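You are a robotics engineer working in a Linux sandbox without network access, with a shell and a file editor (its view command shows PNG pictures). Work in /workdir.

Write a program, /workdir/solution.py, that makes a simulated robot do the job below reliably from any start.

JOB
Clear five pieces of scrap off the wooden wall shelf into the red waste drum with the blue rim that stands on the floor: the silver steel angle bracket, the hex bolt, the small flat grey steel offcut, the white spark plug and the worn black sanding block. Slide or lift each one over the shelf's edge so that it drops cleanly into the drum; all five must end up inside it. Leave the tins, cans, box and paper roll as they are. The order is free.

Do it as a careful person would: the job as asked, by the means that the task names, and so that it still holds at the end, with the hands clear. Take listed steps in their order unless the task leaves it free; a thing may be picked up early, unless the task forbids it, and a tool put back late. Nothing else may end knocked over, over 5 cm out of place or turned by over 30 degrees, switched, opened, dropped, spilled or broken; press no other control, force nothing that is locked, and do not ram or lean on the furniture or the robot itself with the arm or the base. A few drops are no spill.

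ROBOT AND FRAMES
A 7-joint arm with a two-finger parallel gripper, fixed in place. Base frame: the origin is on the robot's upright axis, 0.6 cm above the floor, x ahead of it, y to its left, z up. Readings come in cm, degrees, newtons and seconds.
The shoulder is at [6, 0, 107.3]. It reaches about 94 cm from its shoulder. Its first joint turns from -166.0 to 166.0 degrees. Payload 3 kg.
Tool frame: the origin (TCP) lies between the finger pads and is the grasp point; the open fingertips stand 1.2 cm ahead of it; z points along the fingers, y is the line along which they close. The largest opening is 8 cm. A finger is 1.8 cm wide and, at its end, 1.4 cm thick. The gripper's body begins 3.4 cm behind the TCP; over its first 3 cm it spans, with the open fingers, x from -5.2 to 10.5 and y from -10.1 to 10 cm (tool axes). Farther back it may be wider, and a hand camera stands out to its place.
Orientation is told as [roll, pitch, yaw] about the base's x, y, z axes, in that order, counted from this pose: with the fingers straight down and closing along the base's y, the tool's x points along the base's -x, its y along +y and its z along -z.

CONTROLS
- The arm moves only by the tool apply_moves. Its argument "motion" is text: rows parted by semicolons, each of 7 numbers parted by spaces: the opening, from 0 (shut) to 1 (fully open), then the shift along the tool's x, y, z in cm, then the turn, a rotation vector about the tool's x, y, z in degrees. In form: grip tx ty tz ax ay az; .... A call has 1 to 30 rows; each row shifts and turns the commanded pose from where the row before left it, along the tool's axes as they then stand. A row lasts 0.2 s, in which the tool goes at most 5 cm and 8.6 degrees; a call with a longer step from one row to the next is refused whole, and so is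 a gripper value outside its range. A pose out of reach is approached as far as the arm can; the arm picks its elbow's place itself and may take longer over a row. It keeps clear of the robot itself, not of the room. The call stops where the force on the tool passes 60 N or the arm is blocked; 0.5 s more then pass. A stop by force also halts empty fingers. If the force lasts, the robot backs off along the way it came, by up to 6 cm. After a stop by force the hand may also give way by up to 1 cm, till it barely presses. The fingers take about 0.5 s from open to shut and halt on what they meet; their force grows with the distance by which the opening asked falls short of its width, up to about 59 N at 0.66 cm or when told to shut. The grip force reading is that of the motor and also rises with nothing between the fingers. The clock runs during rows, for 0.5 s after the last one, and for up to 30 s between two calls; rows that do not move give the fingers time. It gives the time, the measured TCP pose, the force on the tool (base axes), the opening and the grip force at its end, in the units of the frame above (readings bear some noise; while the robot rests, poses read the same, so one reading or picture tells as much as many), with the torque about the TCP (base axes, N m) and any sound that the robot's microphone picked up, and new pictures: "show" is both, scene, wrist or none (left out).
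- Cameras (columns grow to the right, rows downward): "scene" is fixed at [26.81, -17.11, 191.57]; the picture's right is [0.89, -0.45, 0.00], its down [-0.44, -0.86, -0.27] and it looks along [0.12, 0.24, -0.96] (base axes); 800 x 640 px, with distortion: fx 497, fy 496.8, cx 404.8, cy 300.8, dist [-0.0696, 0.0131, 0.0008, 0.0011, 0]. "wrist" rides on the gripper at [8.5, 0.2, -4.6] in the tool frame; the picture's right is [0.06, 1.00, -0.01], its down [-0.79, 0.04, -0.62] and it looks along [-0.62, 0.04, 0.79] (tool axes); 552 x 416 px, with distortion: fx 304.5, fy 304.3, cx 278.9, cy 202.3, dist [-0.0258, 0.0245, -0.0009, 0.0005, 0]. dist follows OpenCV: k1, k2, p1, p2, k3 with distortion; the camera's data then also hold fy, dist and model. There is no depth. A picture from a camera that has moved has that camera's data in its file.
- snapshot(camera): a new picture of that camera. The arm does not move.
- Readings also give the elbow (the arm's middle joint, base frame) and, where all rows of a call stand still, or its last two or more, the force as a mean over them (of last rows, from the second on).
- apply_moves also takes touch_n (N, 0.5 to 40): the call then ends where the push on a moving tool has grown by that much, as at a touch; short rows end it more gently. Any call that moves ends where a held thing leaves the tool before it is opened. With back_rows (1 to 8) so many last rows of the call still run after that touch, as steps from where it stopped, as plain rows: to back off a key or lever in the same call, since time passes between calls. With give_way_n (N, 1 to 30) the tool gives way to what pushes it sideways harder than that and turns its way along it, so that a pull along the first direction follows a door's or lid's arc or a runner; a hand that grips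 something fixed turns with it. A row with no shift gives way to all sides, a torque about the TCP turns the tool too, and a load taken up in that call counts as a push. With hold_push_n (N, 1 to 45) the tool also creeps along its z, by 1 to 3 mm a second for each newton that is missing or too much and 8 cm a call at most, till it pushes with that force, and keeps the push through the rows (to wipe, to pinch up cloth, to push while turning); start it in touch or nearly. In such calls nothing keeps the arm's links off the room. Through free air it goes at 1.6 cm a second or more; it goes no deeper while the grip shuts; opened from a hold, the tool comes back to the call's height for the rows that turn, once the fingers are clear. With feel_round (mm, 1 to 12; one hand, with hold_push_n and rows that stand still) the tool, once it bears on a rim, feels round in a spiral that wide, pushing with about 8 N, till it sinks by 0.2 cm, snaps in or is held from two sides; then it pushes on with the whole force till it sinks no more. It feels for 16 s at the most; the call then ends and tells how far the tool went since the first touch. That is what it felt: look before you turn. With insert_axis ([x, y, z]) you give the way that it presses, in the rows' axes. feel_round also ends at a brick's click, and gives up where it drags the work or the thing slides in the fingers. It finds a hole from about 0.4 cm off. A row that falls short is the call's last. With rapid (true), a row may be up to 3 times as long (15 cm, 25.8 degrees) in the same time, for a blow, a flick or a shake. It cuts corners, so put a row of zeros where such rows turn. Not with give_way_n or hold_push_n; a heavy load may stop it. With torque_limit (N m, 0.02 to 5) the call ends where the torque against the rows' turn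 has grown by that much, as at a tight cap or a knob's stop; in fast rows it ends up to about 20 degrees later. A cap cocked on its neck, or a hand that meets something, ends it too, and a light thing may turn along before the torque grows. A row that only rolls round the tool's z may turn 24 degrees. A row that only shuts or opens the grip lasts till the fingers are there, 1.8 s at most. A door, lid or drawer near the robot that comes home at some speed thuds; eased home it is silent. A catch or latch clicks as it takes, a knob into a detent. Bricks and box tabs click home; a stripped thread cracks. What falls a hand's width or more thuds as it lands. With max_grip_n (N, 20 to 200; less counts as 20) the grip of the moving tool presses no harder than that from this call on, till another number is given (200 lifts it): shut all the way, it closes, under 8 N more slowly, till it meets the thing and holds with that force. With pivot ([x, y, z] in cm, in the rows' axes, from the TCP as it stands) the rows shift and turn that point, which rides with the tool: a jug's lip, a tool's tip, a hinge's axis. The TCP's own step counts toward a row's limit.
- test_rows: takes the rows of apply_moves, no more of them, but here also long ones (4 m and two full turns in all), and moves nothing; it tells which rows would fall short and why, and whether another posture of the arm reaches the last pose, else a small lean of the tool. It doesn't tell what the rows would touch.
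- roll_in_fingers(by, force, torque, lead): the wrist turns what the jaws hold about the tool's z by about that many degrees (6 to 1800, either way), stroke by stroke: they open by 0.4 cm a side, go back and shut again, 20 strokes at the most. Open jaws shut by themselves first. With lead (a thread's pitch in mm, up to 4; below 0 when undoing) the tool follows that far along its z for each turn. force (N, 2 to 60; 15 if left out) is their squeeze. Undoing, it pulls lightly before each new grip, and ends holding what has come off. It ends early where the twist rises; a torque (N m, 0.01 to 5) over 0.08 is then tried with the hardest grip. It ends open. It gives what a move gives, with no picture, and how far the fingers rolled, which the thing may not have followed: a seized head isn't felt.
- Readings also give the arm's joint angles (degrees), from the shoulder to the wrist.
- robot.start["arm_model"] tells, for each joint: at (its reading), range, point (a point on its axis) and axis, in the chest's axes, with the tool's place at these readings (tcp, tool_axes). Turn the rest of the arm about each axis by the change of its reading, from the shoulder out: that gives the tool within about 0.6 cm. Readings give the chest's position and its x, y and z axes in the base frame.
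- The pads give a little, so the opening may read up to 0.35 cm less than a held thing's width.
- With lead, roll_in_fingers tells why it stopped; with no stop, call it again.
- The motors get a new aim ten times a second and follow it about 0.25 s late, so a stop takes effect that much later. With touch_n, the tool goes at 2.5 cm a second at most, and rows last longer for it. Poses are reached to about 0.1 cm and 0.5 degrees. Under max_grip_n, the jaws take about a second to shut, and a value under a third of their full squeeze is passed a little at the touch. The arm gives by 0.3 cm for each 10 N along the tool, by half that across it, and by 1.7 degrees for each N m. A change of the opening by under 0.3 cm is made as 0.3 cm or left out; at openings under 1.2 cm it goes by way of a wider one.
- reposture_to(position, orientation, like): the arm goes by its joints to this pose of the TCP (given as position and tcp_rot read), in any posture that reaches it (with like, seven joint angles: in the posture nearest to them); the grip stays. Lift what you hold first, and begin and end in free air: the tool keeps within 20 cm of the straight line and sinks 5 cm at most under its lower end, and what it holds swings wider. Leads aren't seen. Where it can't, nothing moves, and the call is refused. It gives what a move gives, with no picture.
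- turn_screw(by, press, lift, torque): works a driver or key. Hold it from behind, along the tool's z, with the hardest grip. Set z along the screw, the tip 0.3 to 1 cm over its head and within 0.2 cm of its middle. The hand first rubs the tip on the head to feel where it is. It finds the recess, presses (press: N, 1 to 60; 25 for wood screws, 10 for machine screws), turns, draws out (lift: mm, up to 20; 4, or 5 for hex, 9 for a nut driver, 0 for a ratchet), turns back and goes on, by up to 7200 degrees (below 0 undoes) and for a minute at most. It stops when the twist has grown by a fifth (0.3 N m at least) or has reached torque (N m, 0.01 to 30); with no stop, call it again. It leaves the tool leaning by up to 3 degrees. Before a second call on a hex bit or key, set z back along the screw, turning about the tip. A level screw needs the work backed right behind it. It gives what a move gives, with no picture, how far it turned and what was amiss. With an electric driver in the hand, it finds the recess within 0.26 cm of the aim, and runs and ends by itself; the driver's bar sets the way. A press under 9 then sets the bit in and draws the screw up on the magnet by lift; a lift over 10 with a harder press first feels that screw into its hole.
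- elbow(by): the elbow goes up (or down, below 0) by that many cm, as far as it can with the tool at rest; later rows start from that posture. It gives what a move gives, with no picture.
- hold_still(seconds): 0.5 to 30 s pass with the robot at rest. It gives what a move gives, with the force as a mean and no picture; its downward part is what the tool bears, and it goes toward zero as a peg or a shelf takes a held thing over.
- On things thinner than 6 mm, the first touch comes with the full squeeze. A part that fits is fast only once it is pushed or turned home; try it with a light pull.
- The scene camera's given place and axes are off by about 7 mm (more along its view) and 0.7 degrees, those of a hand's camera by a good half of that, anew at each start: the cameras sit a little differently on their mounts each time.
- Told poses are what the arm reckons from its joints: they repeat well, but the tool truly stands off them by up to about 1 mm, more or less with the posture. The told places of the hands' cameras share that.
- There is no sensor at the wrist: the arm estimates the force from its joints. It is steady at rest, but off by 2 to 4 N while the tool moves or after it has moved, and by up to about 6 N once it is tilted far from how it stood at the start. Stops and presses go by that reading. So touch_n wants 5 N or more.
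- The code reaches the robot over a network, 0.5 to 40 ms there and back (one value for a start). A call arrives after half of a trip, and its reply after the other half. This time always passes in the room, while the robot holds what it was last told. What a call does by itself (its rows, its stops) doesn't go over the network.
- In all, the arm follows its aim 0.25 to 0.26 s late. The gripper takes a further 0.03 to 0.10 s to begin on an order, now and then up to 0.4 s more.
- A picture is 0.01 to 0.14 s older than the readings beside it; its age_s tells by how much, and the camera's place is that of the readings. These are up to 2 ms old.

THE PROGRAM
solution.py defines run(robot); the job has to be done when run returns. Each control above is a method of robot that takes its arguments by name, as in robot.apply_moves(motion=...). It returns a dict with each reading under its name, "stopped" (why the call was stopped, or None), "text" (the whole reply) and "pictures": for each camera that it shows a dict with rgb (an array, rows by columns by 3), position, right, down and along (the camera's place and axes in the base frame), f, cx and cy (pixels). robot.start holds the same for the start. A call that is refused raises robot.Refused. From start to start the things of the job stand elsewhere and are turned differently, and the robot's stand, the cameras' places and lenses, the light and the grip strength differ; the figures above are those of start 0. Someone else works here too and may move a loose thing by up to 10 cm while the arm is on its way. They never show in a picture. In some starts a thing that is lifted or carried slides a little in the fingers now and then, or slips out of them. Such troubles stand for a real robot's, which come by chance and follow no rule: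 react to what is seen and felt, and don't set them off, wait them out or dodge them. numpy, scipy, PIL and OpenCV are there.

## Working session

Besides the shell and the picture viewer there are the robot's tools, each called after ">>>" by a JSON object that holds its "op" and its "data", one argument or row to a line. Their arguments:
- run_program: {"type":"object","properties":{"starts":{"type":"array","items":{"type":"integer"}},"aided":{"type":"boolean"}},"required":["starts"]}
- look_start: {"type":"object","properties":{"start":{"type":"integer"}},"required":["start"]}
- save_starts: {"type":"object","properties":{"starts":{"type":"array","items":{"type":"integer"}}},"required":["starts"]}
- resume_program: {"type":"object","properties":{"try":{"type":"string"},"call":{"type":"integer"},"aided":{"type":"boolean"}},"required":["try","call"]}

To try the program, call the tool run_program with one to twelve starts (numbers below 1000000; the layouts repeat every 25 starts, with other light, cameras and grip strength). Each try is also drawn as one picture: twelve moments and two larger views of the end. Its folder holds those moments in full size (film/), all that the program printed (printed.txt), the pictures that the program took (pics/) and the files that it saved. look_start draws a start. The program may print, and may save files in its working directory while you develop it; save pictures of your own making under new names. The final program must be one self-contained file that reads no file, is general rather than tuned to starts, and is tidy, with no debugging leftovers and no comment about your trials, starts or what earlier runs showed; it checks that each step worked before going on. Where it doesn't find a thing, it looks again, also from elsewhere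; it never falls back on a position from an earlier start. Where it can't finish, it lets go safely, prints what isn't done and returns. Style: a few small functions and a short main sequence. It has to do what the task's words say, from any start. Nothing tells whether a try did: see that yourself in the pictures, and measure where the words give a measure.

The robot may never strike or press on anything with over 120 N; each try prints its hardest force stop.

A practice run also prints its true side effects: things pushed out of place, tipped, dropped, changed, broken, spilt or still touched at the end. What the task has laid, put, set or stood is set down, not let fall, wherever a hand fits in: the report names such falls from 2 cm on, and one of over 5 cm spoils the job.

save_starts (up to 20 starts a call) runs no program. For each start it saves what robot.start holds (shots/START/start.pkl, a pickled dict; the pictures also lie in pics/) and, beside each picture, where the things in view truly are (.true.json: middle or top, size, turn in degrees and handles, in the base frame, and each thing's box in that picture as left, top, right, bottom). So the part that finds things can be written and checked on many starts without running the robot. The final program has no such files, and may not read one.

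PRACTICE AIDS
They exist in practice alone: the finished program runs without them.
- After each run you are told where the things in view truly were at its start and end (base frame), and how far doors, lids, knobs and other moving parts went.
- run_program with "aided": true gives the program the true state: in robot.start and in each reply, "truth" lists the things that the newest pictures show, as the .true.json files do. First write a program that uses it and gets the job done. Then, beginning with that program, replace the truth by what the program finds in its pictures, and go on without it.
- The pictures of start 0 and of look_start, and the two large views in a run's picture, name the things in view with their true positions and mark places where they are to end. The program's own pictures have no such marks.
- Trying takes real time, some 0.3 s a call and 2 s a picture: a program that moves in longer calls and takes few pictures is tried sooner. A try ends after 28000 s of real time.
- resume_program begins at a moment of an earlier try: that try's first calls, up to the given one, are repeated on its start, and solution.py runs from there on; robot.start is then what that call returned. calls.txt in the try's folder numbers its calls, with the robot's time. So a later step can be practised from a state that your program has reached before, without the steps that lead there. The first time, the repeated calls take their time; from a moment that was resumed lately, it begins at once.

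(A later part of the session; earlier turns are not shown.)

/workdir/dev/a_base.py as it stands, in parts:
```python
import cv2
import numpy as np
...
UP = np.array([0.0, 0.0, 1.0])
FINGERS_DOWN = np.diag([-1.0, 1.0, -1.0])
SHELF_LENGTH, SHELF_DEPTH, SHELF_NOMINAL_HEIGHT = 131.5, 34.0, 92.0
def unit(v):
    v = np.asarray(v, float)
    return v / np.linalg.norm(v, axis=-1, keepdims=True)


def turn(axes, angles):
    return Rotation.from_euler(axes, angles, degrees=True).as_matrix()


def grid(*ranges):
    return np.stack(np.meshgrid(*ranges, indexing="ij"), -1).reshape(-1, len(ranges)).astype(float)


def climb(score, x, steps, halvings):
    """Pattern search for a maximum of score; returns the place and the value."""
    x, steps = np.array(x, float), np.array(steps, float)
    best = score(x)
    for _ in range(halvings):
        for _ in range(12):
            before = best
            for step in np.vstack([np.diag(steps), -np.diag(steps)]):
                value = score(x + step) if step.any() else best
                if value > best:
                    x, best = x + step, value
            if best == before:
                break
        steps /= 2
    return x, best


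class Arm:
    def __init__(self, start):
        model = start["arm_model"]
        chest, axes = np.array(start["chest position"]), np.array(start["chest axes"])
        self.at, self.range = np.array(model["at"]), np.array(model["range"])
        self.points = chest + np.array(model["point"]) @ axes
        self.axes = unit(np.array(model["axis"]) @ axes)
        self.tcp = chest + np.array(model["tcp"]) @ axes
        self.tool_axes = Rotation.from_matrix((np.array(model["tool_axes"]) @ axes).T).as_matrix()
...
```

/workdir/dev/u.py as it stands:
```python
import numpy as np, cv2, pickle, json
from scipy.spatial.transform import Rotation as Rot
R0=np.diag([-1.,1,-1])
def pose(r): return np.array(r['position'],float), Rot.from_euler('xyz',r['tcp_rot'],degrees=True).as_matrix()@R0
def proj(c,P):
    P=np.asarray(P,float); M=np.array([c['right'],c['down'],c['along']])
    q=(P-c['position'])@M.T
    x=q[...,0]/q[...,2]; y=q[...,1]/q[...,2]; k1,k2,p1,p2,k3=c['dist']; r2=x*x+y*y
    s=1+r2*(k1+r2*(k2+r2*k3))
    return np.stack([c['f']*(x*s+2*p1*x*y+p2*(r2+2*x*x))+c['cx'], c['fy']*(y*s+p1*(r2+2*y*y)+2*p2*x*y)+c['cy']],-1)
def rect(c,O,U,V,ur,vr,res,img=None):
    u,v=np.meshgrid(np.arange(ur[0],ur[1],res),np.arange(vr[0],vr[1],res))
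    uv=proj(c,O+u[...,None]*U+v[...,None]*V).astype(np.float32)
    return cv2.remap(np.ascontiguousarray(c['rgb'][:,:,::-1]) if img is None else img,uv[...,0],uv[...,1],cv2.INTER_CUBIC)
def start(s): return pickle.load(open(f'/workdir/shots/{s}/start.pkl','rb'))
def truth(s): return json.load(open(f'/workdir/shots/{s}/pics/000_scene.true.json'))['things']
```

```bash
cd /workdir/dev; python3 - <<'EOF'
s=open('a_base.py').read()
s=s[:s.index('class Arm:')]
open('a_base.py','w').write(s)
EOF
cat > b_arm.py <<'EOF'
# ---------------------------------------------------------------- the arm

class Arm:
    """Kinematics of the arm, and its shape as balls (x, y, z, radius). Methods take many postures at once."""

    def __init__(self, start):
        model = start["arm_model"]
        chest, axes = np.array(start["chest position"]), np.array(start["chest axes"])
        self.at, self.range = np.array(model["at"]), np.array(model["range"])
        self.points = chest + np.array(model["point"]) @ axes
        self.axes = unit(np.array(model["axis"]) @ axes)
        self.tcp = chest + np.array(model["tcp"]) @ axes
        self.tool_axes = Rotation.from_matrix((np.array(model["tool_axes"]) @ axes).T).as_matrix()
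        camera, (p, R) = start["pictures"]["wrist"], pose_of(start)
        self.lens = (camera["position"] - p) @ R
        self.lens_axes = np.array([camera["right"], camera["down"], camera["along"]]) @ R
        wrist, along, side = self.points[4], self.axes[4], self.axes[5]
        self.forearm = np.array([[*(wrist - back * along + out * side), radius] for back, out, radius in
                                 [(0, 0, 6), (0, 7, 7), (8, 8, 6.5), (16, 6, 7), (24, 1, 7.5), (32, 0, 8)]])

    def hand(self, gap):
        """Balls of the hand in the tool frame; the first FINGER_BALLS are the fingers'."""
        finger = [(0.35, 0.7, 0.6, 0.7), (-0.35, 0.7, 0.6, 0.7), (0, 0.8, -0.3, 1), (0, 1.3, -1.5, 1.15), (0, 1.7, -2.7, 1.2)]
        balls = [(x, side * (gap / 2 + y), z, r) for side in (1, -1) for x, y, z, r in finger]
        balls += [(0, y, -5.4, 2.25) for y in np.linspace(-8, 8, 9)]
        balls += [(0, y, z, 3.3 - abs(y) / 10) for y in np.linspace(-7.6, 7.6, 7) for z in (-8, -10.4)]
        balls += [(x, y, z, 1.1) for x in (-1.1, 1.1) for y in (-9.2, 9.2) for z in (-4.4, -6.4, -8.4, -10.4)]
        balls += [(-3.6, 0, z, 2.4) for z in (-6, -7.6)] + [(x, -6.5, -13, 3) for x in (-2.2, 2.2)]
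        balls += [(0, 0, z, 5) for z in (-14, -18, -22, -25.5)]
        camera = self.lens - 1.5 * self.lens_axes[2]
        balls += [(*camera, 2.6)] + [(*(camera + share * ([3, 0, -10] - camera)), 1.2) for share in (0.45, 0.7)]
        return np.array(balls)

    def links(self, q):
        """Rotation and shift of each link from where it stood at the start."""
        R, t, motions = np.eye(3)[None], np.zeros((1, 3)), []
        for angle, axis, point in zip(np.radians(q - self.at).T, self.axes, self.points):
            pivot = t + R @ point
            R = R @ Rotation.from_rotvec(angle[:, None] * axis).as_matrix()
            t = pivot - R @ point
            motions.append((R, t))
        return motions

    def tool(self, q):
        R, t = self.links(q)[-1]
        return t + R @ self.tcp, R @ self.tool_axes

    def balls(self, q, hand):
        R, t = self.links(q)[4]
        return np.hstack([carried(hand, *self.tool(q)), carried(self.forearm, t, R)])

    def solve(self, p, R, seed, rounds=20):
        """The postures next to seed that put the tool at these poses, and which of them get there."""
        q = np.array(np.broadcast_to(seed, (len(p), 7)), float)
        for left in range(rounds, -1, -1):
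            motions = self.links(q)
            last, shift = motions[-1]
            at = shift + last @ self.tcp
            twist = Rotation.from_matrix(R @ (last @ self.tool_axes).mT).as_rotvec()
            miss = np.hstack([p - at, 30 * twist])
            there = np.linalg.norm(miss, axis=1) < 0.05
            if there.all() or not left:
                return q, there
            J = np.stack([np.hstack([np.cross(M @ axis, at - t - M @ point), 30 * M @ axis])
                          for (M, t), axis, point in zip(motions, self.axes, self.points)], -1)
            step = (J.mT @ np.linalg.solve(J @ J.mT + np.eye(6), miss[..., None]))[..., 0]
            step /= np.maximum(1, np.abs(step).max(1, keepdims=True) / 0.5)
            q = np.clip(q + np.degrees(step), self.range[:, 0] + 8, self.range[:, 1] - 8)


def pose_of(reading):
    return np.array(reading["position"], float), turn("xyz", reading["tcp_rot"]) @ FINGERS_DOWN


def carried(balls, p, R):
    """The balls as they stand at each of the poses p, R."""
    centres = p[:, None] + balls[:, :3] @ R.mT
    return np.dstack([centres, np.broadcast_to(balls[:, 3], centres.shape[:2])])


EOF
cat > c_view.py <<'EOF'
# ---------------------------------------------------------------- pictures

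class View:
    """A picture freed of distortion, with its camera's pose and the part of it that the arm doesn't hide."""

    def __init__(self, camera, picture, arm_balls):
        self.camera = camera
        self.told = np.array(picture["position"]), np.array([picture["right"], picture["down"], picture["along"]])
        self.origin, self.axes = self.told
        self.focal = np.array([picture["f"], picture.get("fy", picture["f"])])
        self.centre = np.array([picture["cx"], picture["cy"]])
        lens = np.block([[np.diag(self.focal), self.centre[:, None]], [UP]])
        rgb = cv2.undistort(np.ascontiguousarray(picture["rgb"]), lens, np.array(picture.get("dist", np.zeros(5)), float))
        self.rgb = rgb
        self.logs = np.log(cv2.GaussianBlur(rgb.astype(np.float32), (0, 0), 0.8) + 4)
        self.warmth = self.logs[..., 0] - self.logs[..., 2]
        self.open = np.ones_like(self.warmth)
        for ball in arm_balls:
            depth = (ball[:3] - self.origin) @ self.axes[2]
            if depth > 2 * ball[3]:
                paint(self.open, self.pixels(ball[:3] + SPHERE * (ball[3] + 0.3 + depth / 40)), 0)

    def correct(self, error):
        """Take the camera's mounting error (shift and rotation vector, in its own axes) into account."""
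        origin, axes = self.told
        self.origin, self.axes = origin + error[:3] @ axes, Rotation.from_rotvec(error[3:], degrees=True).as_matrix() @ axes

    def pixels(self, points):
        local = (points - self.origin) @ self.axes.T
        return local[..., :2] / np.maximum(local[..., 2:], 1.0) * self.focal + self.centre

    def on_level(self, pixels, height):
        rays = np.c_[(pixels - self.centre) / self.focal, np.ones(len(pixels))] @ self.axes
        return self.origin + rays * (height - self.origin[2]) / rays[:, 2:]

    def sample(self, image, points):
        """The image's values at a 2-D array of points; 0 outside it."""
        return cv2.remap(image, self.pixels(points).astype(np.float32), None, cv2.INTER_LINEAR)


def paint(image, pixels, value):
    cv2.fillConvexPoly(image, cv2.convexHull(np.round(pixels * 16).astype(np.int32)), value, shift=4)


def brown(view):
    """+1 where the picture is browner than the room at large, -1 where not, 0 where the arm is."""
    red, yellow = (d - np.median(d) for d in np.moveaxis(-np.diff(view.logs), -1, 0))
    return np.where((red + yellow > 0.3) & (red > 0.08) & (yellow > 0.05), view.open, -view.open)


def rough_shelf(views):
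    """Score and pose (x, y, z, yaw of the front left corner) of the long brown board with a bare front edge."""
    u, v = np.arange(-140, 140.0), np.arange(15, 130.0)
    level = grid(u, v, [SHELF_NOMINAL_HEIGHT]).reshape(len(u), len(v), 3)
    pattern = np.zeros((round(SHELF_LENGTH) + 12, round(SHELF_DEPTH) + 6), np.float32)
    pattern[:, :16] = -1
    pattern[6:-6, 6:] = 0.2
    pattern[6:-6, 6:12] = 1
    images, best = [brown(view) for view in views], (-np.inf, None)
    for yaw in np.arange(-180, 180, 1.0):
        points = level @ turn("z", yaw).T
        top = np.clip(sum(view.sample(image, points) for view, image in zip(views, images)), -0.3, 1)
        score = cv2.matchTemplate(top, pattern, cv2.TM_CCORR) / pattern.clip(0).sum()
        i, j = np.unravel_index(score.argmax(), score.shape)
        if score[i, j] > best[0]:
            best = score[i, j], np.array([*points[i + 6, j + 6], yaw])
    return best


def grain_matches(views, shelf, reach):
    """Pairs of pixels in two views that show the same bit of wood grain, sought up to reach cm apart."""
    cell, half, span = 0.2, 18, round(reach / 0.2)
    u, v = np.arange(-5, SHELF_LENGTH + 5, cell), np.arange(-5, SHELF_DEPTH + 5, cell)
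    points = placed(grid(u, v, [0]), shelf).reshape(len(u), len(v), 3)
    inside = np.outer((u > 1) & (u < SHELF_LENGTH - 1), (v > 1) & (v < SHELF_DEPTH - 1))
    tops = []
    for view in views:
        wood = cv2.erode((view.sample(view.grey * view.open, points) < -0.5).astype(np.float32), np.ones((7, 7))) * inside
        bright = view.sample(view.logs[..., 0] + view.logs[..., 1], points) * wood
        fine, broad = (cv2.GaussianBlur(bright, (0, 0), s) / (cv2.GaussianBlur(wood, (0, 0), s) + 1e-6) for s in (1.2, 5))
        tops.append(((fine - broad) * wood, cv2.blur(wood, (2 * half, 2 * half))))
    matches = []
    for a, b in itertools.combinations(range(len(views)), 2):
        pairs = []
        for i, j in itertools.product(range(48, len(u) - 44, 25), range(48, len(v) - 44, 25)):
            if min(tops[a][1][i, j], tops[b][1][i, j]) < 0.75:
                continue
            area, patch = (tops[k][0][i - w:i + w, j - w:j + w] for k, w in ((b, half + span), (a, half)))
            alike = cv2.matchTemplate(area, patch, cv2.TM_CCOEFF_NORMED)
            m, n = np.unravel_index(alike.argmax(), alike.shape)
            if alike[m, n] > 0.55 and 0 < min(m, n) and max(m, n) < 2 * span:
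                peak = [k - span + (s[0] - s[2]) / (2 * (s[0] - 2 * s[1] + s[2]) - 1e-9)
                        for k, s in ((m, alike[m - 1:m + 2, n]), (n, alike[m, n - 1:n + 2]))]
                pairs.append([points[i, j], points[i, j] + turn("z", shelf[3]) @ [*peak, 0] * cell])
        if pairs:
            pairs = np.array(pairs)
            matches.append((views[a], views[a].pixels(pairs[:, 0]), views[b], views[b].pixels(pairs[:, 1])))
    return matches


def calibrate(views, shelf):
    """The cameras' mounting errors and the shelf's height that make the wood grain agree in all views."""
    spread = np.array([0.3] * 3 + [0.3] * 3 + [0.6, 0.6, 1.2] + [0.6] * 3 + [3.0])
    guess = np.r_[np.zeros(12), shelf[2]]

    def misfit(x, matches):
        for view in views:
            view.correct(x[:6] if view.camera == "wrist" else x[6:12])
        apart = [(a.on_level(pa, x[12]) - b.on_level(pb, x[12]))[:, :2].ravel() for a, pa, b, pb in matches]
        return np.concatenate(apart + [0.1 * (x - guess) / spread])

    x = guess
    for reach, scale in ((4.0, 0.3), (1.0, 0.1)):
        matches = grain_matches(views, np.r_[shelf[:2], x[12], shelf[3]], reach)
        x = least_squares(misfit, x, loss="soft_l1", f_scale=scale, args=(matches,)).x
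        x = least_squares(misfit, x, loss="cauchy", f_scale=scale, args=(matches,)).x
        r = misfit(x, matches)
    print('  calib', len(r) // 2, np.median(np.abs(r)).round(3), (np.abs(r) > .3).mean().round(2), x.round(2))
    return {"wrist": x[:6], "scene": x[6:12]}, x[12]


def wood_levels(views, shelf):
    """Warmth of the grey things and of the wood, as one camera shows them."""
    points = placed(grid(np.arange(2, SHELF_LENGTH - 2, 0.5), np.arange(2, SHELF_DEPTH - 2, 0.5), [0]), shelf)[None]
    warmth = np.concatenate([view.sample(view.warmth, points)[view.sample(view.open, points) > 0.99] for view in views])
    grey, wood = np.percentile(warmth, [8, 70])
    for _ in range(5):
        cut = (grey + wood) / 2
        grey, wood = np.median(warmth[warmth < cut]), np.median(warmth[warmth >= cut])
    return grey, wood


def greyness(view, levels):
    grey, wood = levels
    return np.clip(((wood - view.warmth) / (wood - grey) - 0.45) * 5, -1, 1).astype(np.float32)


EOF
python3 - <<'EOF'
s=open('a_base.py').read()
s=s.replace('import cv2','import itertools\n\nimport cv2',1)
s=s.replace('def climb','''def placed(points, pose):
    """Points of a thing that stands at pose (x, y, z, yaw)."""
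    c, s = np.cos(np.radians(pose[3])), np.sin(np.radians(pose[3]))
    return np.asarray(points) @ np.array([[c, s, 0], [-s, c, 0], [0, 0, 1]]) + pose[:3]


def local(points, pose):
    """The inverse of placed."""
    return placed(points - pose[:3], [0, 0, 0, -pose[3]])


SPHERE = unit([p for p in grid(*[(-1, 0, 1)] * 3) if p.any()])


def climb''')
open('a_base.py','w').write(s)
EOF
cat > mk.sh <<'EOF'
cd /workdir/dev; cat [a-h]_*.py > core.py
EOF
sh mk.sh
cat > t1.py <<'EOF'
from u import start,truth
from core import *
import time
R={}
for s in range(100):
    d=start(s); arm=Arm(d); v=View('scene',d['pictures']['scene'],arm.balls(np.array([d['joint angles']]),arm.hand(8))[0])
    sc,p=rough_shelf([v]); R[s]=np.r_[sc,p[3],-local(np.zeros(3),p)[:2]]
for l in range(25):
    a=np.array([R[l+25*k] for k in range(4)]); print(l,a[:,0].min().round(2),np.ptp(a[:,1:],axis=0).round(0),end=' | ')
EOF
python3 t1.py
cat > t3.py <<'EOF'
from core import *
import pickle,glob,time
def load(f):
    L=pickle.load(open(f,'rb')); arm=Arm(L[0])
    def V(r,c): return View(c,r['pictures'][c],arm.balls(np.array([r['joint angles']]),arm.hand(8))[0])
    sc,shelf=rough_shelf([V(L[0],'scene')])
    P=[r for r in L[1:] if r['pictures']]
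    views=[V(r,'wrist') for r in P]+[V(P[0],'scene'),V(P[5],'scene')]
    lv={c:wood_levels([v for v in views if v.camera==c],shelf) for c in('wrist','scene')}
    for v in views: v.grey=greyness(v,lv[v.camera])
    T={t['name']:t for r in L for t in r['truth']}
    return L,arm,views,shelf,T,lv
if __name__=='__main__':
  np.set_printoptions(suppress=True,linewidth=200)
  for f in sorted(glob.glob('../runs/00[45]*/log.pkl')):
    if 'start33' in f: continue
    L,arm,views,shelf,T,lv=load(f); t=time.time()
    e,h=calibrate(views,shelf); print(f[8:-8],'dh %.2f'%(h-T['steel bracket']['foot_top_z'][0]),'t %.1f'%(time.time()-t),np.round(list(lv.values()),2).ravel())
EOF
python3 t3.py
```

```text
0 0.88 [1. 3. 1.] | 1 0.65 [1. 4. 1.] | 2 0.7 [1. 4. 3.] | 3 0.84 [0. 8. 1.] | 4 0.81 [2. 3. 2.] | 5 0.71 [1. 3. 2.] | 6 0.61 [1. 2. 3.] | 7 0.71 [1. 3. 3.] | 8 0.82 [0. 3. 1.] | 9 0.78 [1. 4. 2.] | 10 0.89 [1. 2. 2.] | 11 0.63 [1. 3. 1.] | 12 0.62 [ 1. 20.  4.] | 13 0.9 [1. 1. 3.] | 14 0.88 [1. 3. 1.] | 15 0.79 [1. 3. 1.] | 16 0.8 [ 1. 19.  1.] | 17 0.68 [1. 2. 2.] | 18 0.59 [1. 5. 3.] | 19 0.73 [2. 7. 2.] | 20 0.73 [ 2. 23.  2.] | 21 0.71 [1. 2. 1.] | 22 0.59 [2. 3. 3.] | 23 0.64 [1. 3. 1.] | 24 0.61 [ 2. 11.  2.] |   calib 675 0.049 0.05 [-0.43 -0.02  0.5   0.17 -0.05 -0.17 -0.57  0.74  0.08  0.48 -0.32 -0.3  92.05]
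004_start3 dh -0.05 t 0.7 [0.1  0.95 0.03 0.85]
  calib 785 0.064 0.08 [-0.02 -0.12 -0.37  0.33  0.05  0.48  0.06 -0.1   0.22  0.05  0.76 -0.25 92.13]
004_start6 dh 0.13 t 0.7 [0.26 1.   0.14 0.88]
  calib 498 0.049 0.04 [ 0.02 -0.35  0.61 -0.08  0.02 -0.05  0.08 -0.    0.09  0.02 -0.13 -0.16 92.22]
005_start1 dh 0.12 t 0.6 [0.03 0.72 0.16 0.93]
  calib 646 0.057 0.05 [ 0.1   0.19 -0.22  0.27 -0.07  0.28 -0.36 -0.48 -0.78  0.44  0.14  0.55 91.92]
005_start10 dh 0.02 t 0.6 [0.05 0.7  0.09 0.71]
  calib 593 0.065 0.08 [-0.15  0.19 -0.67  0.26  0.09 -0.31 -0.07  0.71 -0.08  0.09  0.02  0.18 91.4 ]
005_start11 dh 0.00 t 0.7 [0.18 0.89 0.07 0.77]
  calib 491 0.074 0.07 [-0.22 -0.28  0.06 -0.41  0.06 -0.29  0.51 -0.54 -0.47 -0.25  0.54  0.14 92.67]
005_start13 dh -0.03 t 0.7 [-0.03  0.77  0.16  0.88]
  calib 691 0.043 0.07 [-0.15 -0.16 -1.01  0.28 -0.08 -0.06  0.56  0.25 -0.04 -0.45  0.6   0.23 91.83]
005_start14 dh 0.03 t 0.7 [0.15 0.77 0.13 0.94]
  calib 785 0.069 0.09 [-0.2  -0.12 -0.01  0.43 -0.7   0.49  0.26 -0.02 -0.18  0.82  0.11  0.34 92.27]
005_start15 dh -0.13 t 0.7 [ 0.02  0.73 -0.02  0.75]
  calib 732 0.039 0.05 [ 0.13 -0.03 -0.04  0.03 -0.56 -0.33  0.49  0.12  0.66 -0.35  0.29 -0.86 92.45]
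005_start17 dh 0.05 t 0.7 [0.19 0.81 0.09 0.76]
  calib 566 0.047 0.06 [-0.14 -0.    0.52 -0.27 -0.04 -0.03 -0.06  0.07  0.93  0.44  0.07 -0.04 91.34]
005_start25 dh -0.06 t 0.7 [0.16 0.75 0.13 0.81]
  calib 531 0.044 0.02 [ 0.31 -0.53  0.46  0.11  0.02  0.5   0.09  0.39 -0.98 -0.2  -0.93  0.02 91.39]
005_start37 dh -0.01 t 0.6 [0.21 0.85 0.19 0.85]
  calib 433 0.064 0.07 [-0.32 -0.13  0.14 -0.07  0.37  0.12 -0.39 -0.01 -0.23 -0.39  0.47  0.42 91.72]
005_start4 dh 0.02 t 0.6 [0.21 0.97 0.18 1.02]
  calib 543 0.047 0.06 [-0.22  0.25 -0.08  0.05 -0.43  0.39  0.53  0.99 -1.71 -0.53  0.02  0.   91.87]
005_start7 dh -0.03 t 0.6 [0.18 0.91 0.09 0.93]
```

```bash
cd /workdir/dev; sed -i 's/spread = np.array(\[0.3\] \* 3 + \[0.3\] \* 3 + \[0.6, 0.6, 1.2\] + \[0.6\] \* 3 + \[3.0\])/spread = np.array([0.3, 0.3, 0.6] + [0.35] * 3 + [0.6, 0.6, 1.2] + [0.6] * 3 + [3.0])/; /  calib/d; /r = misfit(x, matches)/d' c_view.py; sed -i 's/^    return {"wrist": x\[:6\]/    misfit(x, [])\n&/' c_view.py; sh mk.sh
cat > t4.py <<'EOF'
from t3 import *
rows=[]
for f in ['005_start25','005_start10','005_start14','005_start37']:
    L,arm,views,shelf,T,lv=load(f'../runs/{f}/log.pkl'); e,h=calibrate(views,shelf)
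    row=[];row2=[]
    for n,ks in (('steel bracket',(4,5)),('hex bolt',(4,5)),('steel offcut',(4,)),('spark plug',(2,3)),('sanding block',(1,))):
        t=T[n]; sc=.085 if n in('steel bracket','sanding block') else .05
        for k in ks:
            g=np.arange(-100,100)*sc
            P=placed(grid(g,g,[0]),np.array([*t['centre'][:2],h if sc>.06 else t['centre'][2],t['yaw']])).reshape(200,200,3)
            im=views[k].sample(views[k].rgb,P)[:,:,::-1].copy(); im=(255*(im/255)**.7).astype(np.uint8); im[100,100]=(0,255,0)
            for a in range(-4,5): im[int(100+a/sc),:6]=255; im[:6,int(100+a/sc)]=255
            row.append(im); row2.append(np.dstack([(views[k].sample(views[k].grey,P)*127+128).astype(np.uint8)]*3))
    rows+= [np.hstack(row)]+([np.hstack(row2)] if len(rows)<4 else [])
cv2.imwrite('../pics/s.png',np.vstack(rows))
EOF
python3 t4.py
```

```text
(no output)
```

View /workdir/pics/s.png

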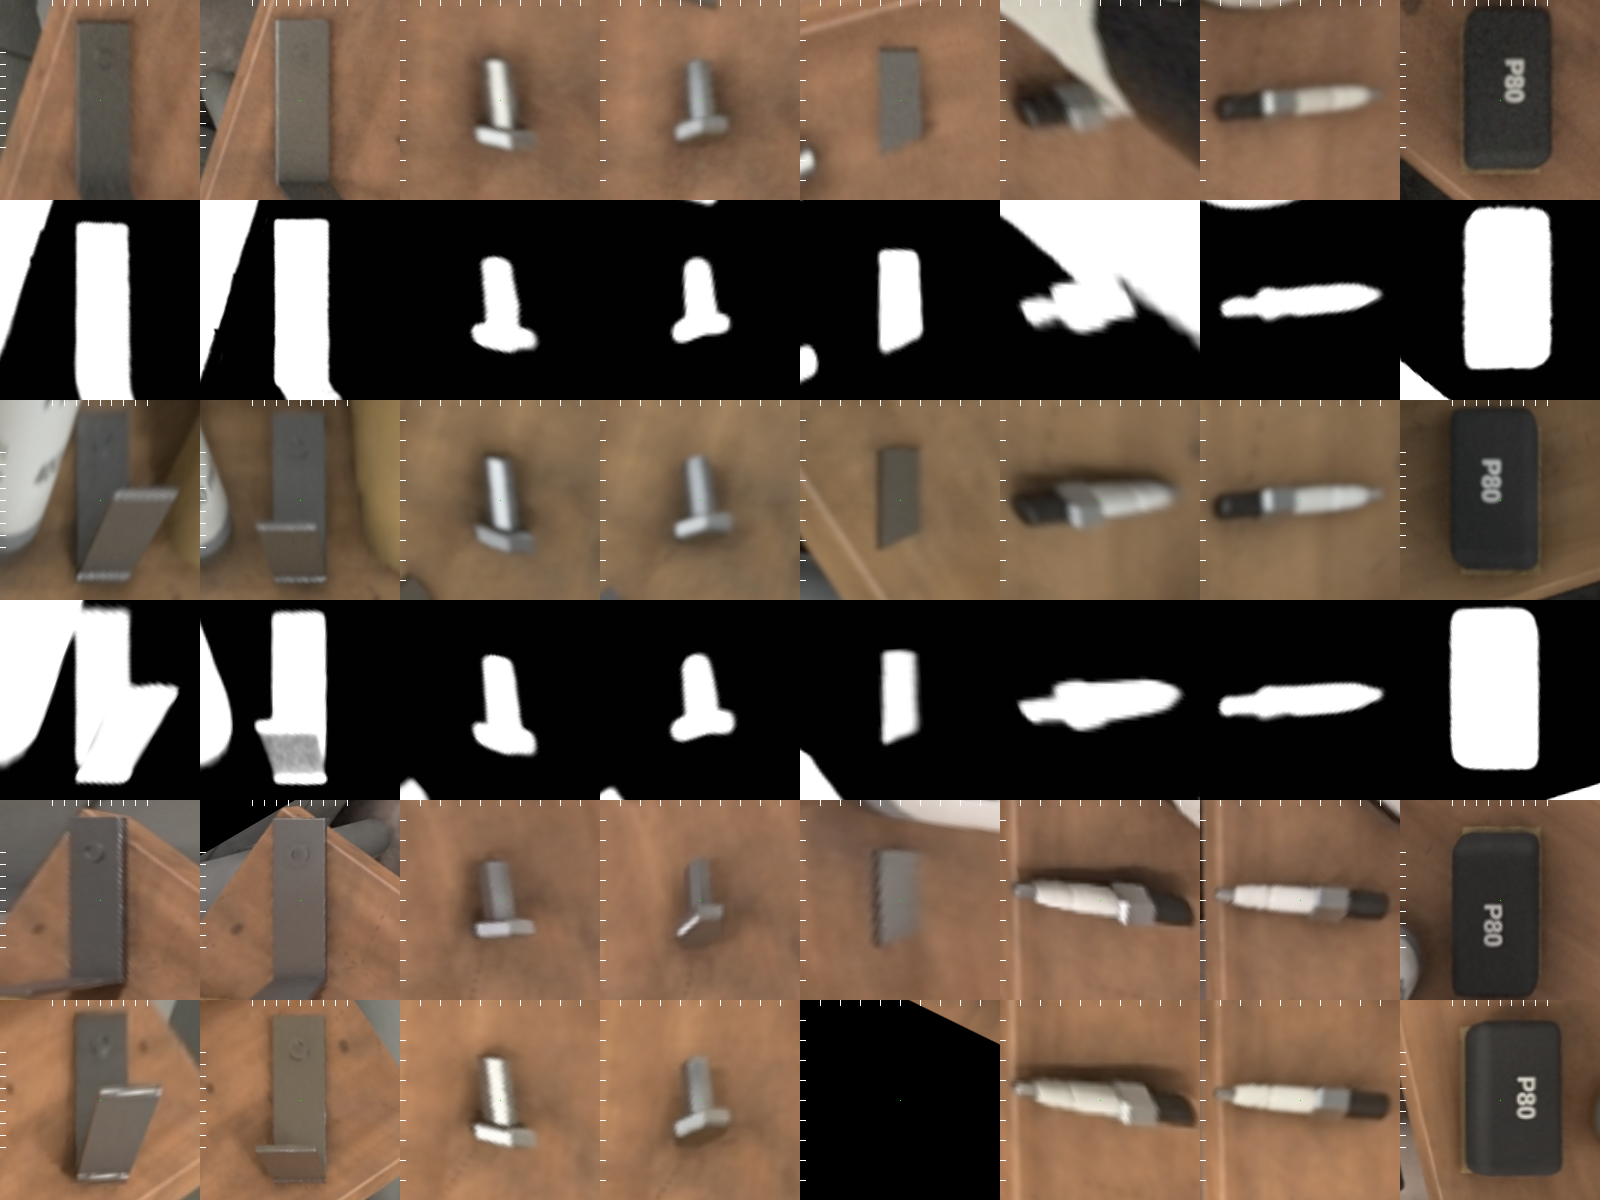

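```bash
cd /workdir/dev; cat > d_things.py <<'EOF'
# ---------------------------------------------------------------- shapes, and finding them by their outlines

def slab(x, y, z):
    return grid(x, y, z)


def ring(radius, corners=16):
    angles = np.linspace(0, 2 * np.pi, corners, endpoint=False)
    return radius * np.c_[np.cos(angles), np.sin(angles)]


def upright(radius, height):
    return np.array([(x, y, z) for z in (0, height) for x, y in ring(radius)])


def rod(ends, heights, radius):
    return np.array([(x, y, z + h) for x, h in zip(ends, heights) for y, z in ring(radius, 8)])


# Each shape is a list of convex parts, given by their corners, with x along the thing.
SHELF = [slab((0, SHELF_LENGTH), (0, SHELF_DEPTH), (-2.5, 0))]
ROLL, BOX = "paper roll", "box"
BLOCK, BRACKET, PLUG, BOLT, OFFCUT = SCRAP = "sanding block", "angle bracket", "spark plug", "hex bolt", "steel offcut"
STANDING = {BOX: [slab((-4, 4), (-6, 6), (0, 27))], "big tin": [upright(6, 14)], "small tin": [upright(5, 7)],
            **{f"can {k}": [upright(3.2, 20)] for k in (1, 2, 3)}}
SHAPES = {
    **STANDING,
    ROLL: [upright(6, 72)],
    BLOCK: [np.vstack([slab((-6.05, 6.05), (-2.6, 2.6), (0.4, 2.9)), slab((-5.4, 5.4), (-3.3, 3.3), (0.4, 2.9)),
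                       slab((-5.4, 5.4), (-2.6, 2.6), (3.4,))])],
    BRACKET: [slab((-7, 7), (-2.2, 2.2), (0, 0.4)), slab((6.6, 7), (-2.2, 2.2), (0, 5))],
    PLUG: [rod((-4.15, -3.3), (0.5, 0.5), 0.3), rod((-3.3, 0.3), (0.55, 0.75), 0.55),
           rod((0.3, 1.8), (0.8, 0.85), 0.9), rod((1.8, 4.1), (0.85, 0.95), 0.6)],
    BOLT: [rod((-2, 1.3), (0.6, 1.05), 0.6), rod((1.3, 2), (1.05, 1.15), 1.15)],
    OFFCUT: [np.vstack([slab((-2.5, 2.5), (-1,), (0, 0.3)), slab((-2.5, 1.7), (1,), (0, 0.3))])],
}


def outline(view, parts, pose):
    """The window of the picture in which the shape shows, and its mask there."""
    corners = [view.pixels(placed(part, pose)) for part in parts]
    every, size = np.vstack(corners), view.open.shape[::-1]
    low, high = (np.clip(edge, 0, size).astype(int) for edge in (every.min(0) - 1, every.max(0) + 3))
    mask = np.zeros((high - low)[::-1], np.float32)
    for pixels in corners if mask.size else ():
        paint(mask, pixels - low, 1)
    return np.s_[low[1]:high[1], low[0]:high[0]], mask


def covered(view, parts, pose):
    window, mask = outline(view, parts, pose)
    image = np.zeros_like(view.open)
    image[window] = mask
    return image


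def cover(evidence, parts, pose):
    """The sum of the evidence, a list of (view, image), inside the shape's outlines."""
    total = 0.0
    for view, image in evidence:
        window, mask = outline(view, parts, pose)
        total += float(np.vdot(image[window], mask))
    return total


def fit(evidence, parts, pose, step=1.0, halvings=5):
    """Shift and turn the shape on its level to where it covers most evidence; returns (score, pose)."""
    def moved(x):
        return np.r_[placed([x[0], x[1], 0], pose), pose[3] + x[2]]
    twist = 0 if is_round(parts) else step * 60 / np.abs(np.vstack(parts)[:, :2]).max()
    x, score = climb(lambda x: cover(evidence, parts, moved(x)), np.zeros(3), [step, step, twist], halvings)
    return score, moved(x)


def is_round(parts):
    return np.ptp(np.linalg.norm(parts[0][:, :2], axis=1)) < 0.01 and len(parts[0]) > 8


def search(evidence, parts, shelf, near=None):
    """The best place for the shape anywhere on the shelf, or about near; returns (score, pose)."""
    step = np.clip(np.ptp(np.vstack(parts)[:, 1]) / 4, 0.6, 1.5)
    spots = placed(grid(np.arange(-1, SHELF_LENGTH + 1, step), np.arange(-1, SHELF_DEPTH, step), [0]), shelf)
    middle = spots[None] + UP * parts[0][:, 2].mean() / 2
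    seen = np.array([view.sample(image, middle)[0] for view, image in evidence])
    likely = (seen.sum(0) > 0.3) & (np.minimum(seen, 0).sum(0) > -1.5)
    if near is not None:
        likely &= np.linalg.norm(spots - near[:3], axis=1) < 16
    if not likely.any():
        return 0.0, None
    spots, rng = spots[likely], np.random.default_rng(0)
    probes = np.vstack([rng.dirichlet(np.full(len(part), 1 / len(part)), 80 // len(parts)) @ part for part in parts])
    yaws = [0] if is_round(parts) else np.arange(0, 360, 15)
    rough = np.concatenate([sum(view.sample(image, spots[:, None] + placed(probes, [0, 0, 0, yaw])).sum(1)
                                for view, image in evidence) for yaw in yaws])
    poses = np.c_[np.tile(spots, (len(yaws), 1)), np.repeat(yaws, len(spots))]
    tried = []
    while len(tried) < 5 and rough.max() > -np.inf:
        pose = poses[rough.argmax()]
        tried.append(fit(evidence, parts, pose, step, 2))
        rough[(np.linalg.norm(poses[:, :2] - pose[:2], axis=1) < 4 * step) & (np.cos(np.radians(poses[:, 3] - pose[3])) > 0.6)] = -np.inf
    return max((fit(evidence, parts, pose, step / 4, 3) for _, pose in sorted(tried, key=first)[-2:]), key=first)


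def first(pair):
    return pair[0]


def find_drum(views, shelf):
    """Middle (x, y, z) and radius of the drum's rim, from its blue collar; None if it doesn't show."""
    evidence = []
    for view in views:
        blue = np.clip((np.percentile(view.warmth, 30) - view.warmth - 0.4) * 5, -1, 1)
        evidence.append((view, (blue * view.open * (1 - covered(view, SHELF, shelf))).astype(np.float32)))

    def collar(radius):
        top, low = (np.c_[ring(r, 20), np.full(20, z)] for r, z in ((radius, 0), (radius - 1, -COLLAR)))
        return [np.array([top[k - 1], top[k], low[k - 1], low[k]]) for k in range(20)]

    spots = placed(grid(np.arange(0, SHELF_LENGTH + 20, 2.5), np.arange(-90, 15, 2.5), [0]), shelf) * [1, 1, 0]
    spots = np.vstack([spots + UP * z for z in (48, 54, 60, 66)])
    probes = np.array([part.mean(0) for part in collar(18)])
    rough = sum(view.sample(cv2.blur(image.clip(0), (7, 7)), spots[:, None] + probes).sum(1) for view, image in evidence)
    drum, score = climb(lambda x: cover(evidence, collar(x[3]), [*x[:3], 0]), [*spots[rough.argmax()], 18], [2, 2, 3, 1], 4)
    return drum if score > 0.4 * cover([(v, np.abs(e)) for v, e in evidence], collar(drum[3]), [*drum[:3], 0]) + 200 else None


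class Room:
    """Where the shelf, the drum and the things on the shelf were last seen."""

    def __init__(self, views, shelf):
        self.levels = {c: wood_levels([v for v in views if v.camera == c], shelf) for c in ("wrist", "scene")}
        for view in views:
            view.grey = greyness(view, self.levels[view.camera])
        self.errors, height = calibrate(views, shelf)
        wood = [(view, -view.grey * view.open) for view in views]
        self.shelf = fit(wood, SHELF, np.r_[shelf[:2], height, shelf[3]], 3, 6)[1]
        self.drum = find_drum(views, self.shelf)
        self.things = {}
        self.find(views, [*STANDING, BLOCK])
        self.find(views, [ROLL])
        self.find(views, [name for name in SCRAP if name not in self.things])

    def evidence(self, views, name):
        """Per view: positive where the named thing may well show, negative where it can't be."""
        result = []
        for view in views:
            on_shelf, others = covered(view, SHELF, self.shelf), np.zeros_like(view.open)
            for other, pose in self.things.items():
                if other != name:
                    others += covered(view, SHAPES[other], pose)
            if name == ROLL:
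                image = -view.grey * (1 - on_shelf)
            else:
                image = np.minimum(view.grey, cv2.erode(on_shelf, np.ones((3, 3))))
            result.append((view, image * view.open * (cv2.dilate(others, np.ones((3, 3))) == 0)))
        return result

    def find(self, views, names):
        """Place the named things one by one, always the one next that explains most of what is left."""
        bounds = dict.fromkeys(names, np.inf)
        fresh = {}
        while bounds:
            name = max(bounds, key=bounds.get)
            if name not in fresh:
                bounds[name], fresh[name] = search(self.evidence(views, name), SHAPES[name], self.shelf)
                continue
            if fresh[name] is not None and self.agreement(views, name, fresh[name]) > 0.45:
                self.things[name] = fresh[name]
            del bounds[name]
            fresh = {}

    def agreement(self, views, name, pose):
        """From 1, the thing shows at this pose, through 0, hidden, to -1, bare wood there."""
        evidence = self.evidence(views, name)
        weight = cover([(view, np.abs(image)) for view, image in evidence], SHAPES[name], pose)
        return cover(evidence, SHAPES[name], pose) / (weight + 15)


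EOF
sed -i 's/^SHELF_LENGTH, .*/&\nCOLLAR = 9.0/' a_base.py
python3 - <<'EOF'
s=open('d_things.py').read()
s=s.replace("middle = spots[None] + UP * parts[0][:, 2].mean() / 2","middle = spots[None] + UP * parts[0][:, 2].mean() ** 2 / 70")
open('d_things.py','w').write(s)
EOF
sh mk.sh
cat > t5.py <<'EOF'
from t3 import *
import sys
NM={'steel bracket':BRACKET,'hex bolt':BOLT,'steel offcut':OFFCUT,'spark plug':PLUG,'sanding block':BLOCK,'seam sealer tin':'big tin','stone chip tin':'small tin','abrasive discs box':BOX,'masking paper roll':ROLL}
def draw(v,room,extra=()):
    im=v.rgb[:,:,::-1].copy()
    for parts,pose in [(SHAPES[n],p) for n,p in room.things.items()]+[(SHELF,room.shelf)]+([([upright(room.drum[3],0)],[*room.drum[:3],0])] if room.drum is not None else [])+list(extra):
        for part in parts: cv2.polylines(im,[cv2.convexHull((v.pixels(placed(part,pose))*16).astype(np.int32))],True,(0,255,0),1,cv2.LINE_AA,4)
    return im
def compare(room,T):
    o=[]
    for n,t in T.items():
        if n.endswith('can'): m=min((k for k in room.things if k.startswith('can')),key=lambda k:np.linalg.norm(room.things[k][:2]-t['centre'][:2]))
        elif n in NM: m=NM[n]
        else: continue
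        if m not in room.things: o.append(m+' MISSING'); continue
        p=room.things[m]; o.append('%s %.1f'%(m.split()[-1][:4],np.linalg.norm(p[:2]-t['centre'][:2]))+('/%.0f'%((p[3]-t['yaw']+90)%180-90) if m in(BOX,BLOCK,BRACKET,OFFCUT) else ''))
    d=T['waste drum']
    return ' '.join(o)+' drum '+str(None if room.drum is None else (room.drum-[*d['centre'][:2],d['foot_top_z'][1],d['size'][1]/2]).round(1))+' n=%d'%len(room.things)
if __name__=='__main__':
  np.set_printoptions(suppress=True,linewidth=200)
  for f in sorted(glob.glob('../runs/00[45]*/log.pkl')):
    if 'start33' in f: continue
    L,arm,views,shelf,T,lv=load(f); t=time.time(); room=Room(views,shelf); t=time.time()-t
    wood = [(view, -view.grey * view.open) for view in views]
    x,_=climb(lambda x:cover(wood,[slab(x[:2],x[2:4],(x[4],0))],room.shelf),[0,SHELF_LENGTH,0,SHELF_DEPTH,-2.5],[.5]*5,4)
    print(f[12:-8],'t%.0f'%t,compare(room,T),np.round([x[1]-x[0],x[3]-x[2],x[4]],1))
    pickle.dump((arm,room,views,T),open('room_%s.pkl'%f[17:-8],'wb'))
EOF
python3 t5.py
```

```text
start3 t5 brac 0.0/-1 bolt 0.2 offc 0.0/1 plug 0.2 bloc 0.2/-1 1 0.2 tin 0.1 2 0.0 tin 0.2 box 0.1/1 3 0.1 roll 0.5 drum [-0.   0.1  0.2  0.8] n=12 [131.8  33.4  -2.8]
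start6 t5 brac 0.1/-0 bolt 19.6 offc 0.1/0 plug 73.6 bloc 0.1/-1 tin 0.3 1 0.2 box 0.2/-0 3 0.4 2 0.4 tin 0.1 roll 0.6 drum [0.3 0.  1.5 0.6] n=12 [131.3  33.6  -2.2]
start1 t5 brac 0.3/-1 bolt 0.3 offc 0.3/1 plug 0.3 bloc 0.2/1 tin 0.6 tin 0.4 2 0.3 box 0.2/-1 3 1.7 1 0.5 roll 0.1 drum [-0.1  0.1  2.6  0.6] n=12 [131.4  33.4  -2.5]
start10 t5 brac 0.1/1 bolt 0.1 offc 0.1/1 plug 0.4 bloc 0.1/0 box 0.1/-1 tin 0.2 tin 0.1 2 0.0 3 0.0 1 0.1 roll 0.5 drum [ 0.1 -0.2  0.9  0.9] n=12 [131.5  33.6  -2.3]
start11 t5 brac 0.2/0 bolt 0.0 offc 0.2/-2 plug 0.1 bloc 0.1/-1 tin 0.2 box 0.1/-0 3 1.3 2 0.4 1 0.3 tin 0.3 roll 0.7 drum [-0.4  0.9  3.8  0.1] n=12 [131.2  33.4  -2.4]
start13 t5 brac 0.1/0 bolt 21.5 steel offcut MISSING spark plug MISSING bloc 0.2/-1 tin 0.1 box 0.2/0 2 0.1 3 0.7 tin 0.2 1 0.1 roll 0.4 drum [-0.   1.   3.5 -0.4] n=10 [131.1  33.4  -2.8]
start14 t5 brac 0.1/1 bolt 0.2 offc 0.1/0 plug 0.1 bloc 0.2/0 1 0.1 box 0.2/-0 2 0.1 tin 0.0 roll 0.6 tin 0.2 3 0.1 drum [-0.6  1.2  5.2 -0.3] n=12 [131.   33.5  -2.4]
start15 t5 brac 0.6/0 bolt 0.3 offc 0.4/2 plug 0.1 bloc 0.2/0 tin 0.6 tin 0.5 2 0.2 3 0.5 box 0.3/-1 1 0.3 roll 0.9 drum [0.7 0.4 1.3 0.5] n=12 [132.3  33.9  -2.7]
start17 t5 brac 0.5/-0 bolt 0.1 offc 0.2/1 plug 0.3 bloc 0.2/-0 tin 0.2 2 0.1 tin 0.2 3 0.4 box 0.0/0 1 0.1 roll 1.0 drum [ 0.1 -0.   0.6  0.9] n=12 [131.4  33.6  -2.6]
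start25 t6 brac 0.1/0 bolt 0.0 offc 0.1/1 plug 0.3 bloc 0.2/1 tin 0.4 2 0.1 tin 0.2 3 0.7 box 0.1/0 1 0.3 roll 0.3 drum [ 0.   2.4  6.8 -1.2] n=12 [131.7  33.6  -2.2]
start37 t5 brac 0.1/0 bolt 0.2 offc 0.1/2 plug 0.1 bloc 0.1/-0 1 0.1 tin 0.2 2 1.2 tin 0.5 box 0.1/0 3 0.7 roll 0.2 drum [-0.   0.1  1.9  0.6] n=12 [131.5  33.1  -2.4]
start4 t5 brac 0.1/0 bolt 0.1 offc 0.0/1 plug 0.2 bloc 0.1/-1 tin 0.3 tin 0.1 3 0.1 2 0.2 box 0.2/-1 1 0.2 roll 1.1 drum [0.2 0.3 1.6 0.7] n=12 [131.5  33.6  -2.5]
start7 t6 brac 0.1/0 bolt 0.1 offc 26.8/34 plug 0.3 bloc 0.1/1 tin 0.1 box 3.1/-78 2 0.2 3 0.6 tin 0.3 1 0.1 roll 0.7 drum [0.1 0.1 1.4 0.8] n=12 [131.2  33.3  -2.4]
```

```bash
cd /workdir/dev; cat > t6.py <<'EOF'
from t5 import *
rows=[]
for s,ks in (('6',(1,4,8)),('13',(3,4,8)),('7',(3,4,8))):
    arm,room,views,T=pickle.load(open(f'room_{s}.pkl','rb'))
    print(s,{n:local(p[:3],room.shelf)[:2].round(0).tolist() for n,p in room.things.items() if n in SCRAP})
    rows.append(np.hstack([cv2.resize(draw(views[k],room),(552,416),interpolation=cv2.INTER_AREA) for k in ks]))
cv2.imwrite('../pics/s.png',np.vstack(rows))
EOF
python3 t6.py
```

```text
6 {'sanding block': [39.0, 21.0], 'angle bracket': [107.0, 17.0], 'hex bolt': [77.0, 4.0], 'steel offcut': [100.0, 2.0], 'spark plug': [4.0, -1.0]}
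13 {'sanding block': [40.0, 9.0], 'angle bracket': [123.0, 11.0], 'hex bolt': [77.0, 4.0]}
7 {'sanding block': [30.0, 2.0], 'angle bracket': [125.0, 10.0], 'spark plug': [77.0, 13.0], 'hex bolt': [98.0, 6.0], 'steel offcut': [87.0, 31.0]}
```

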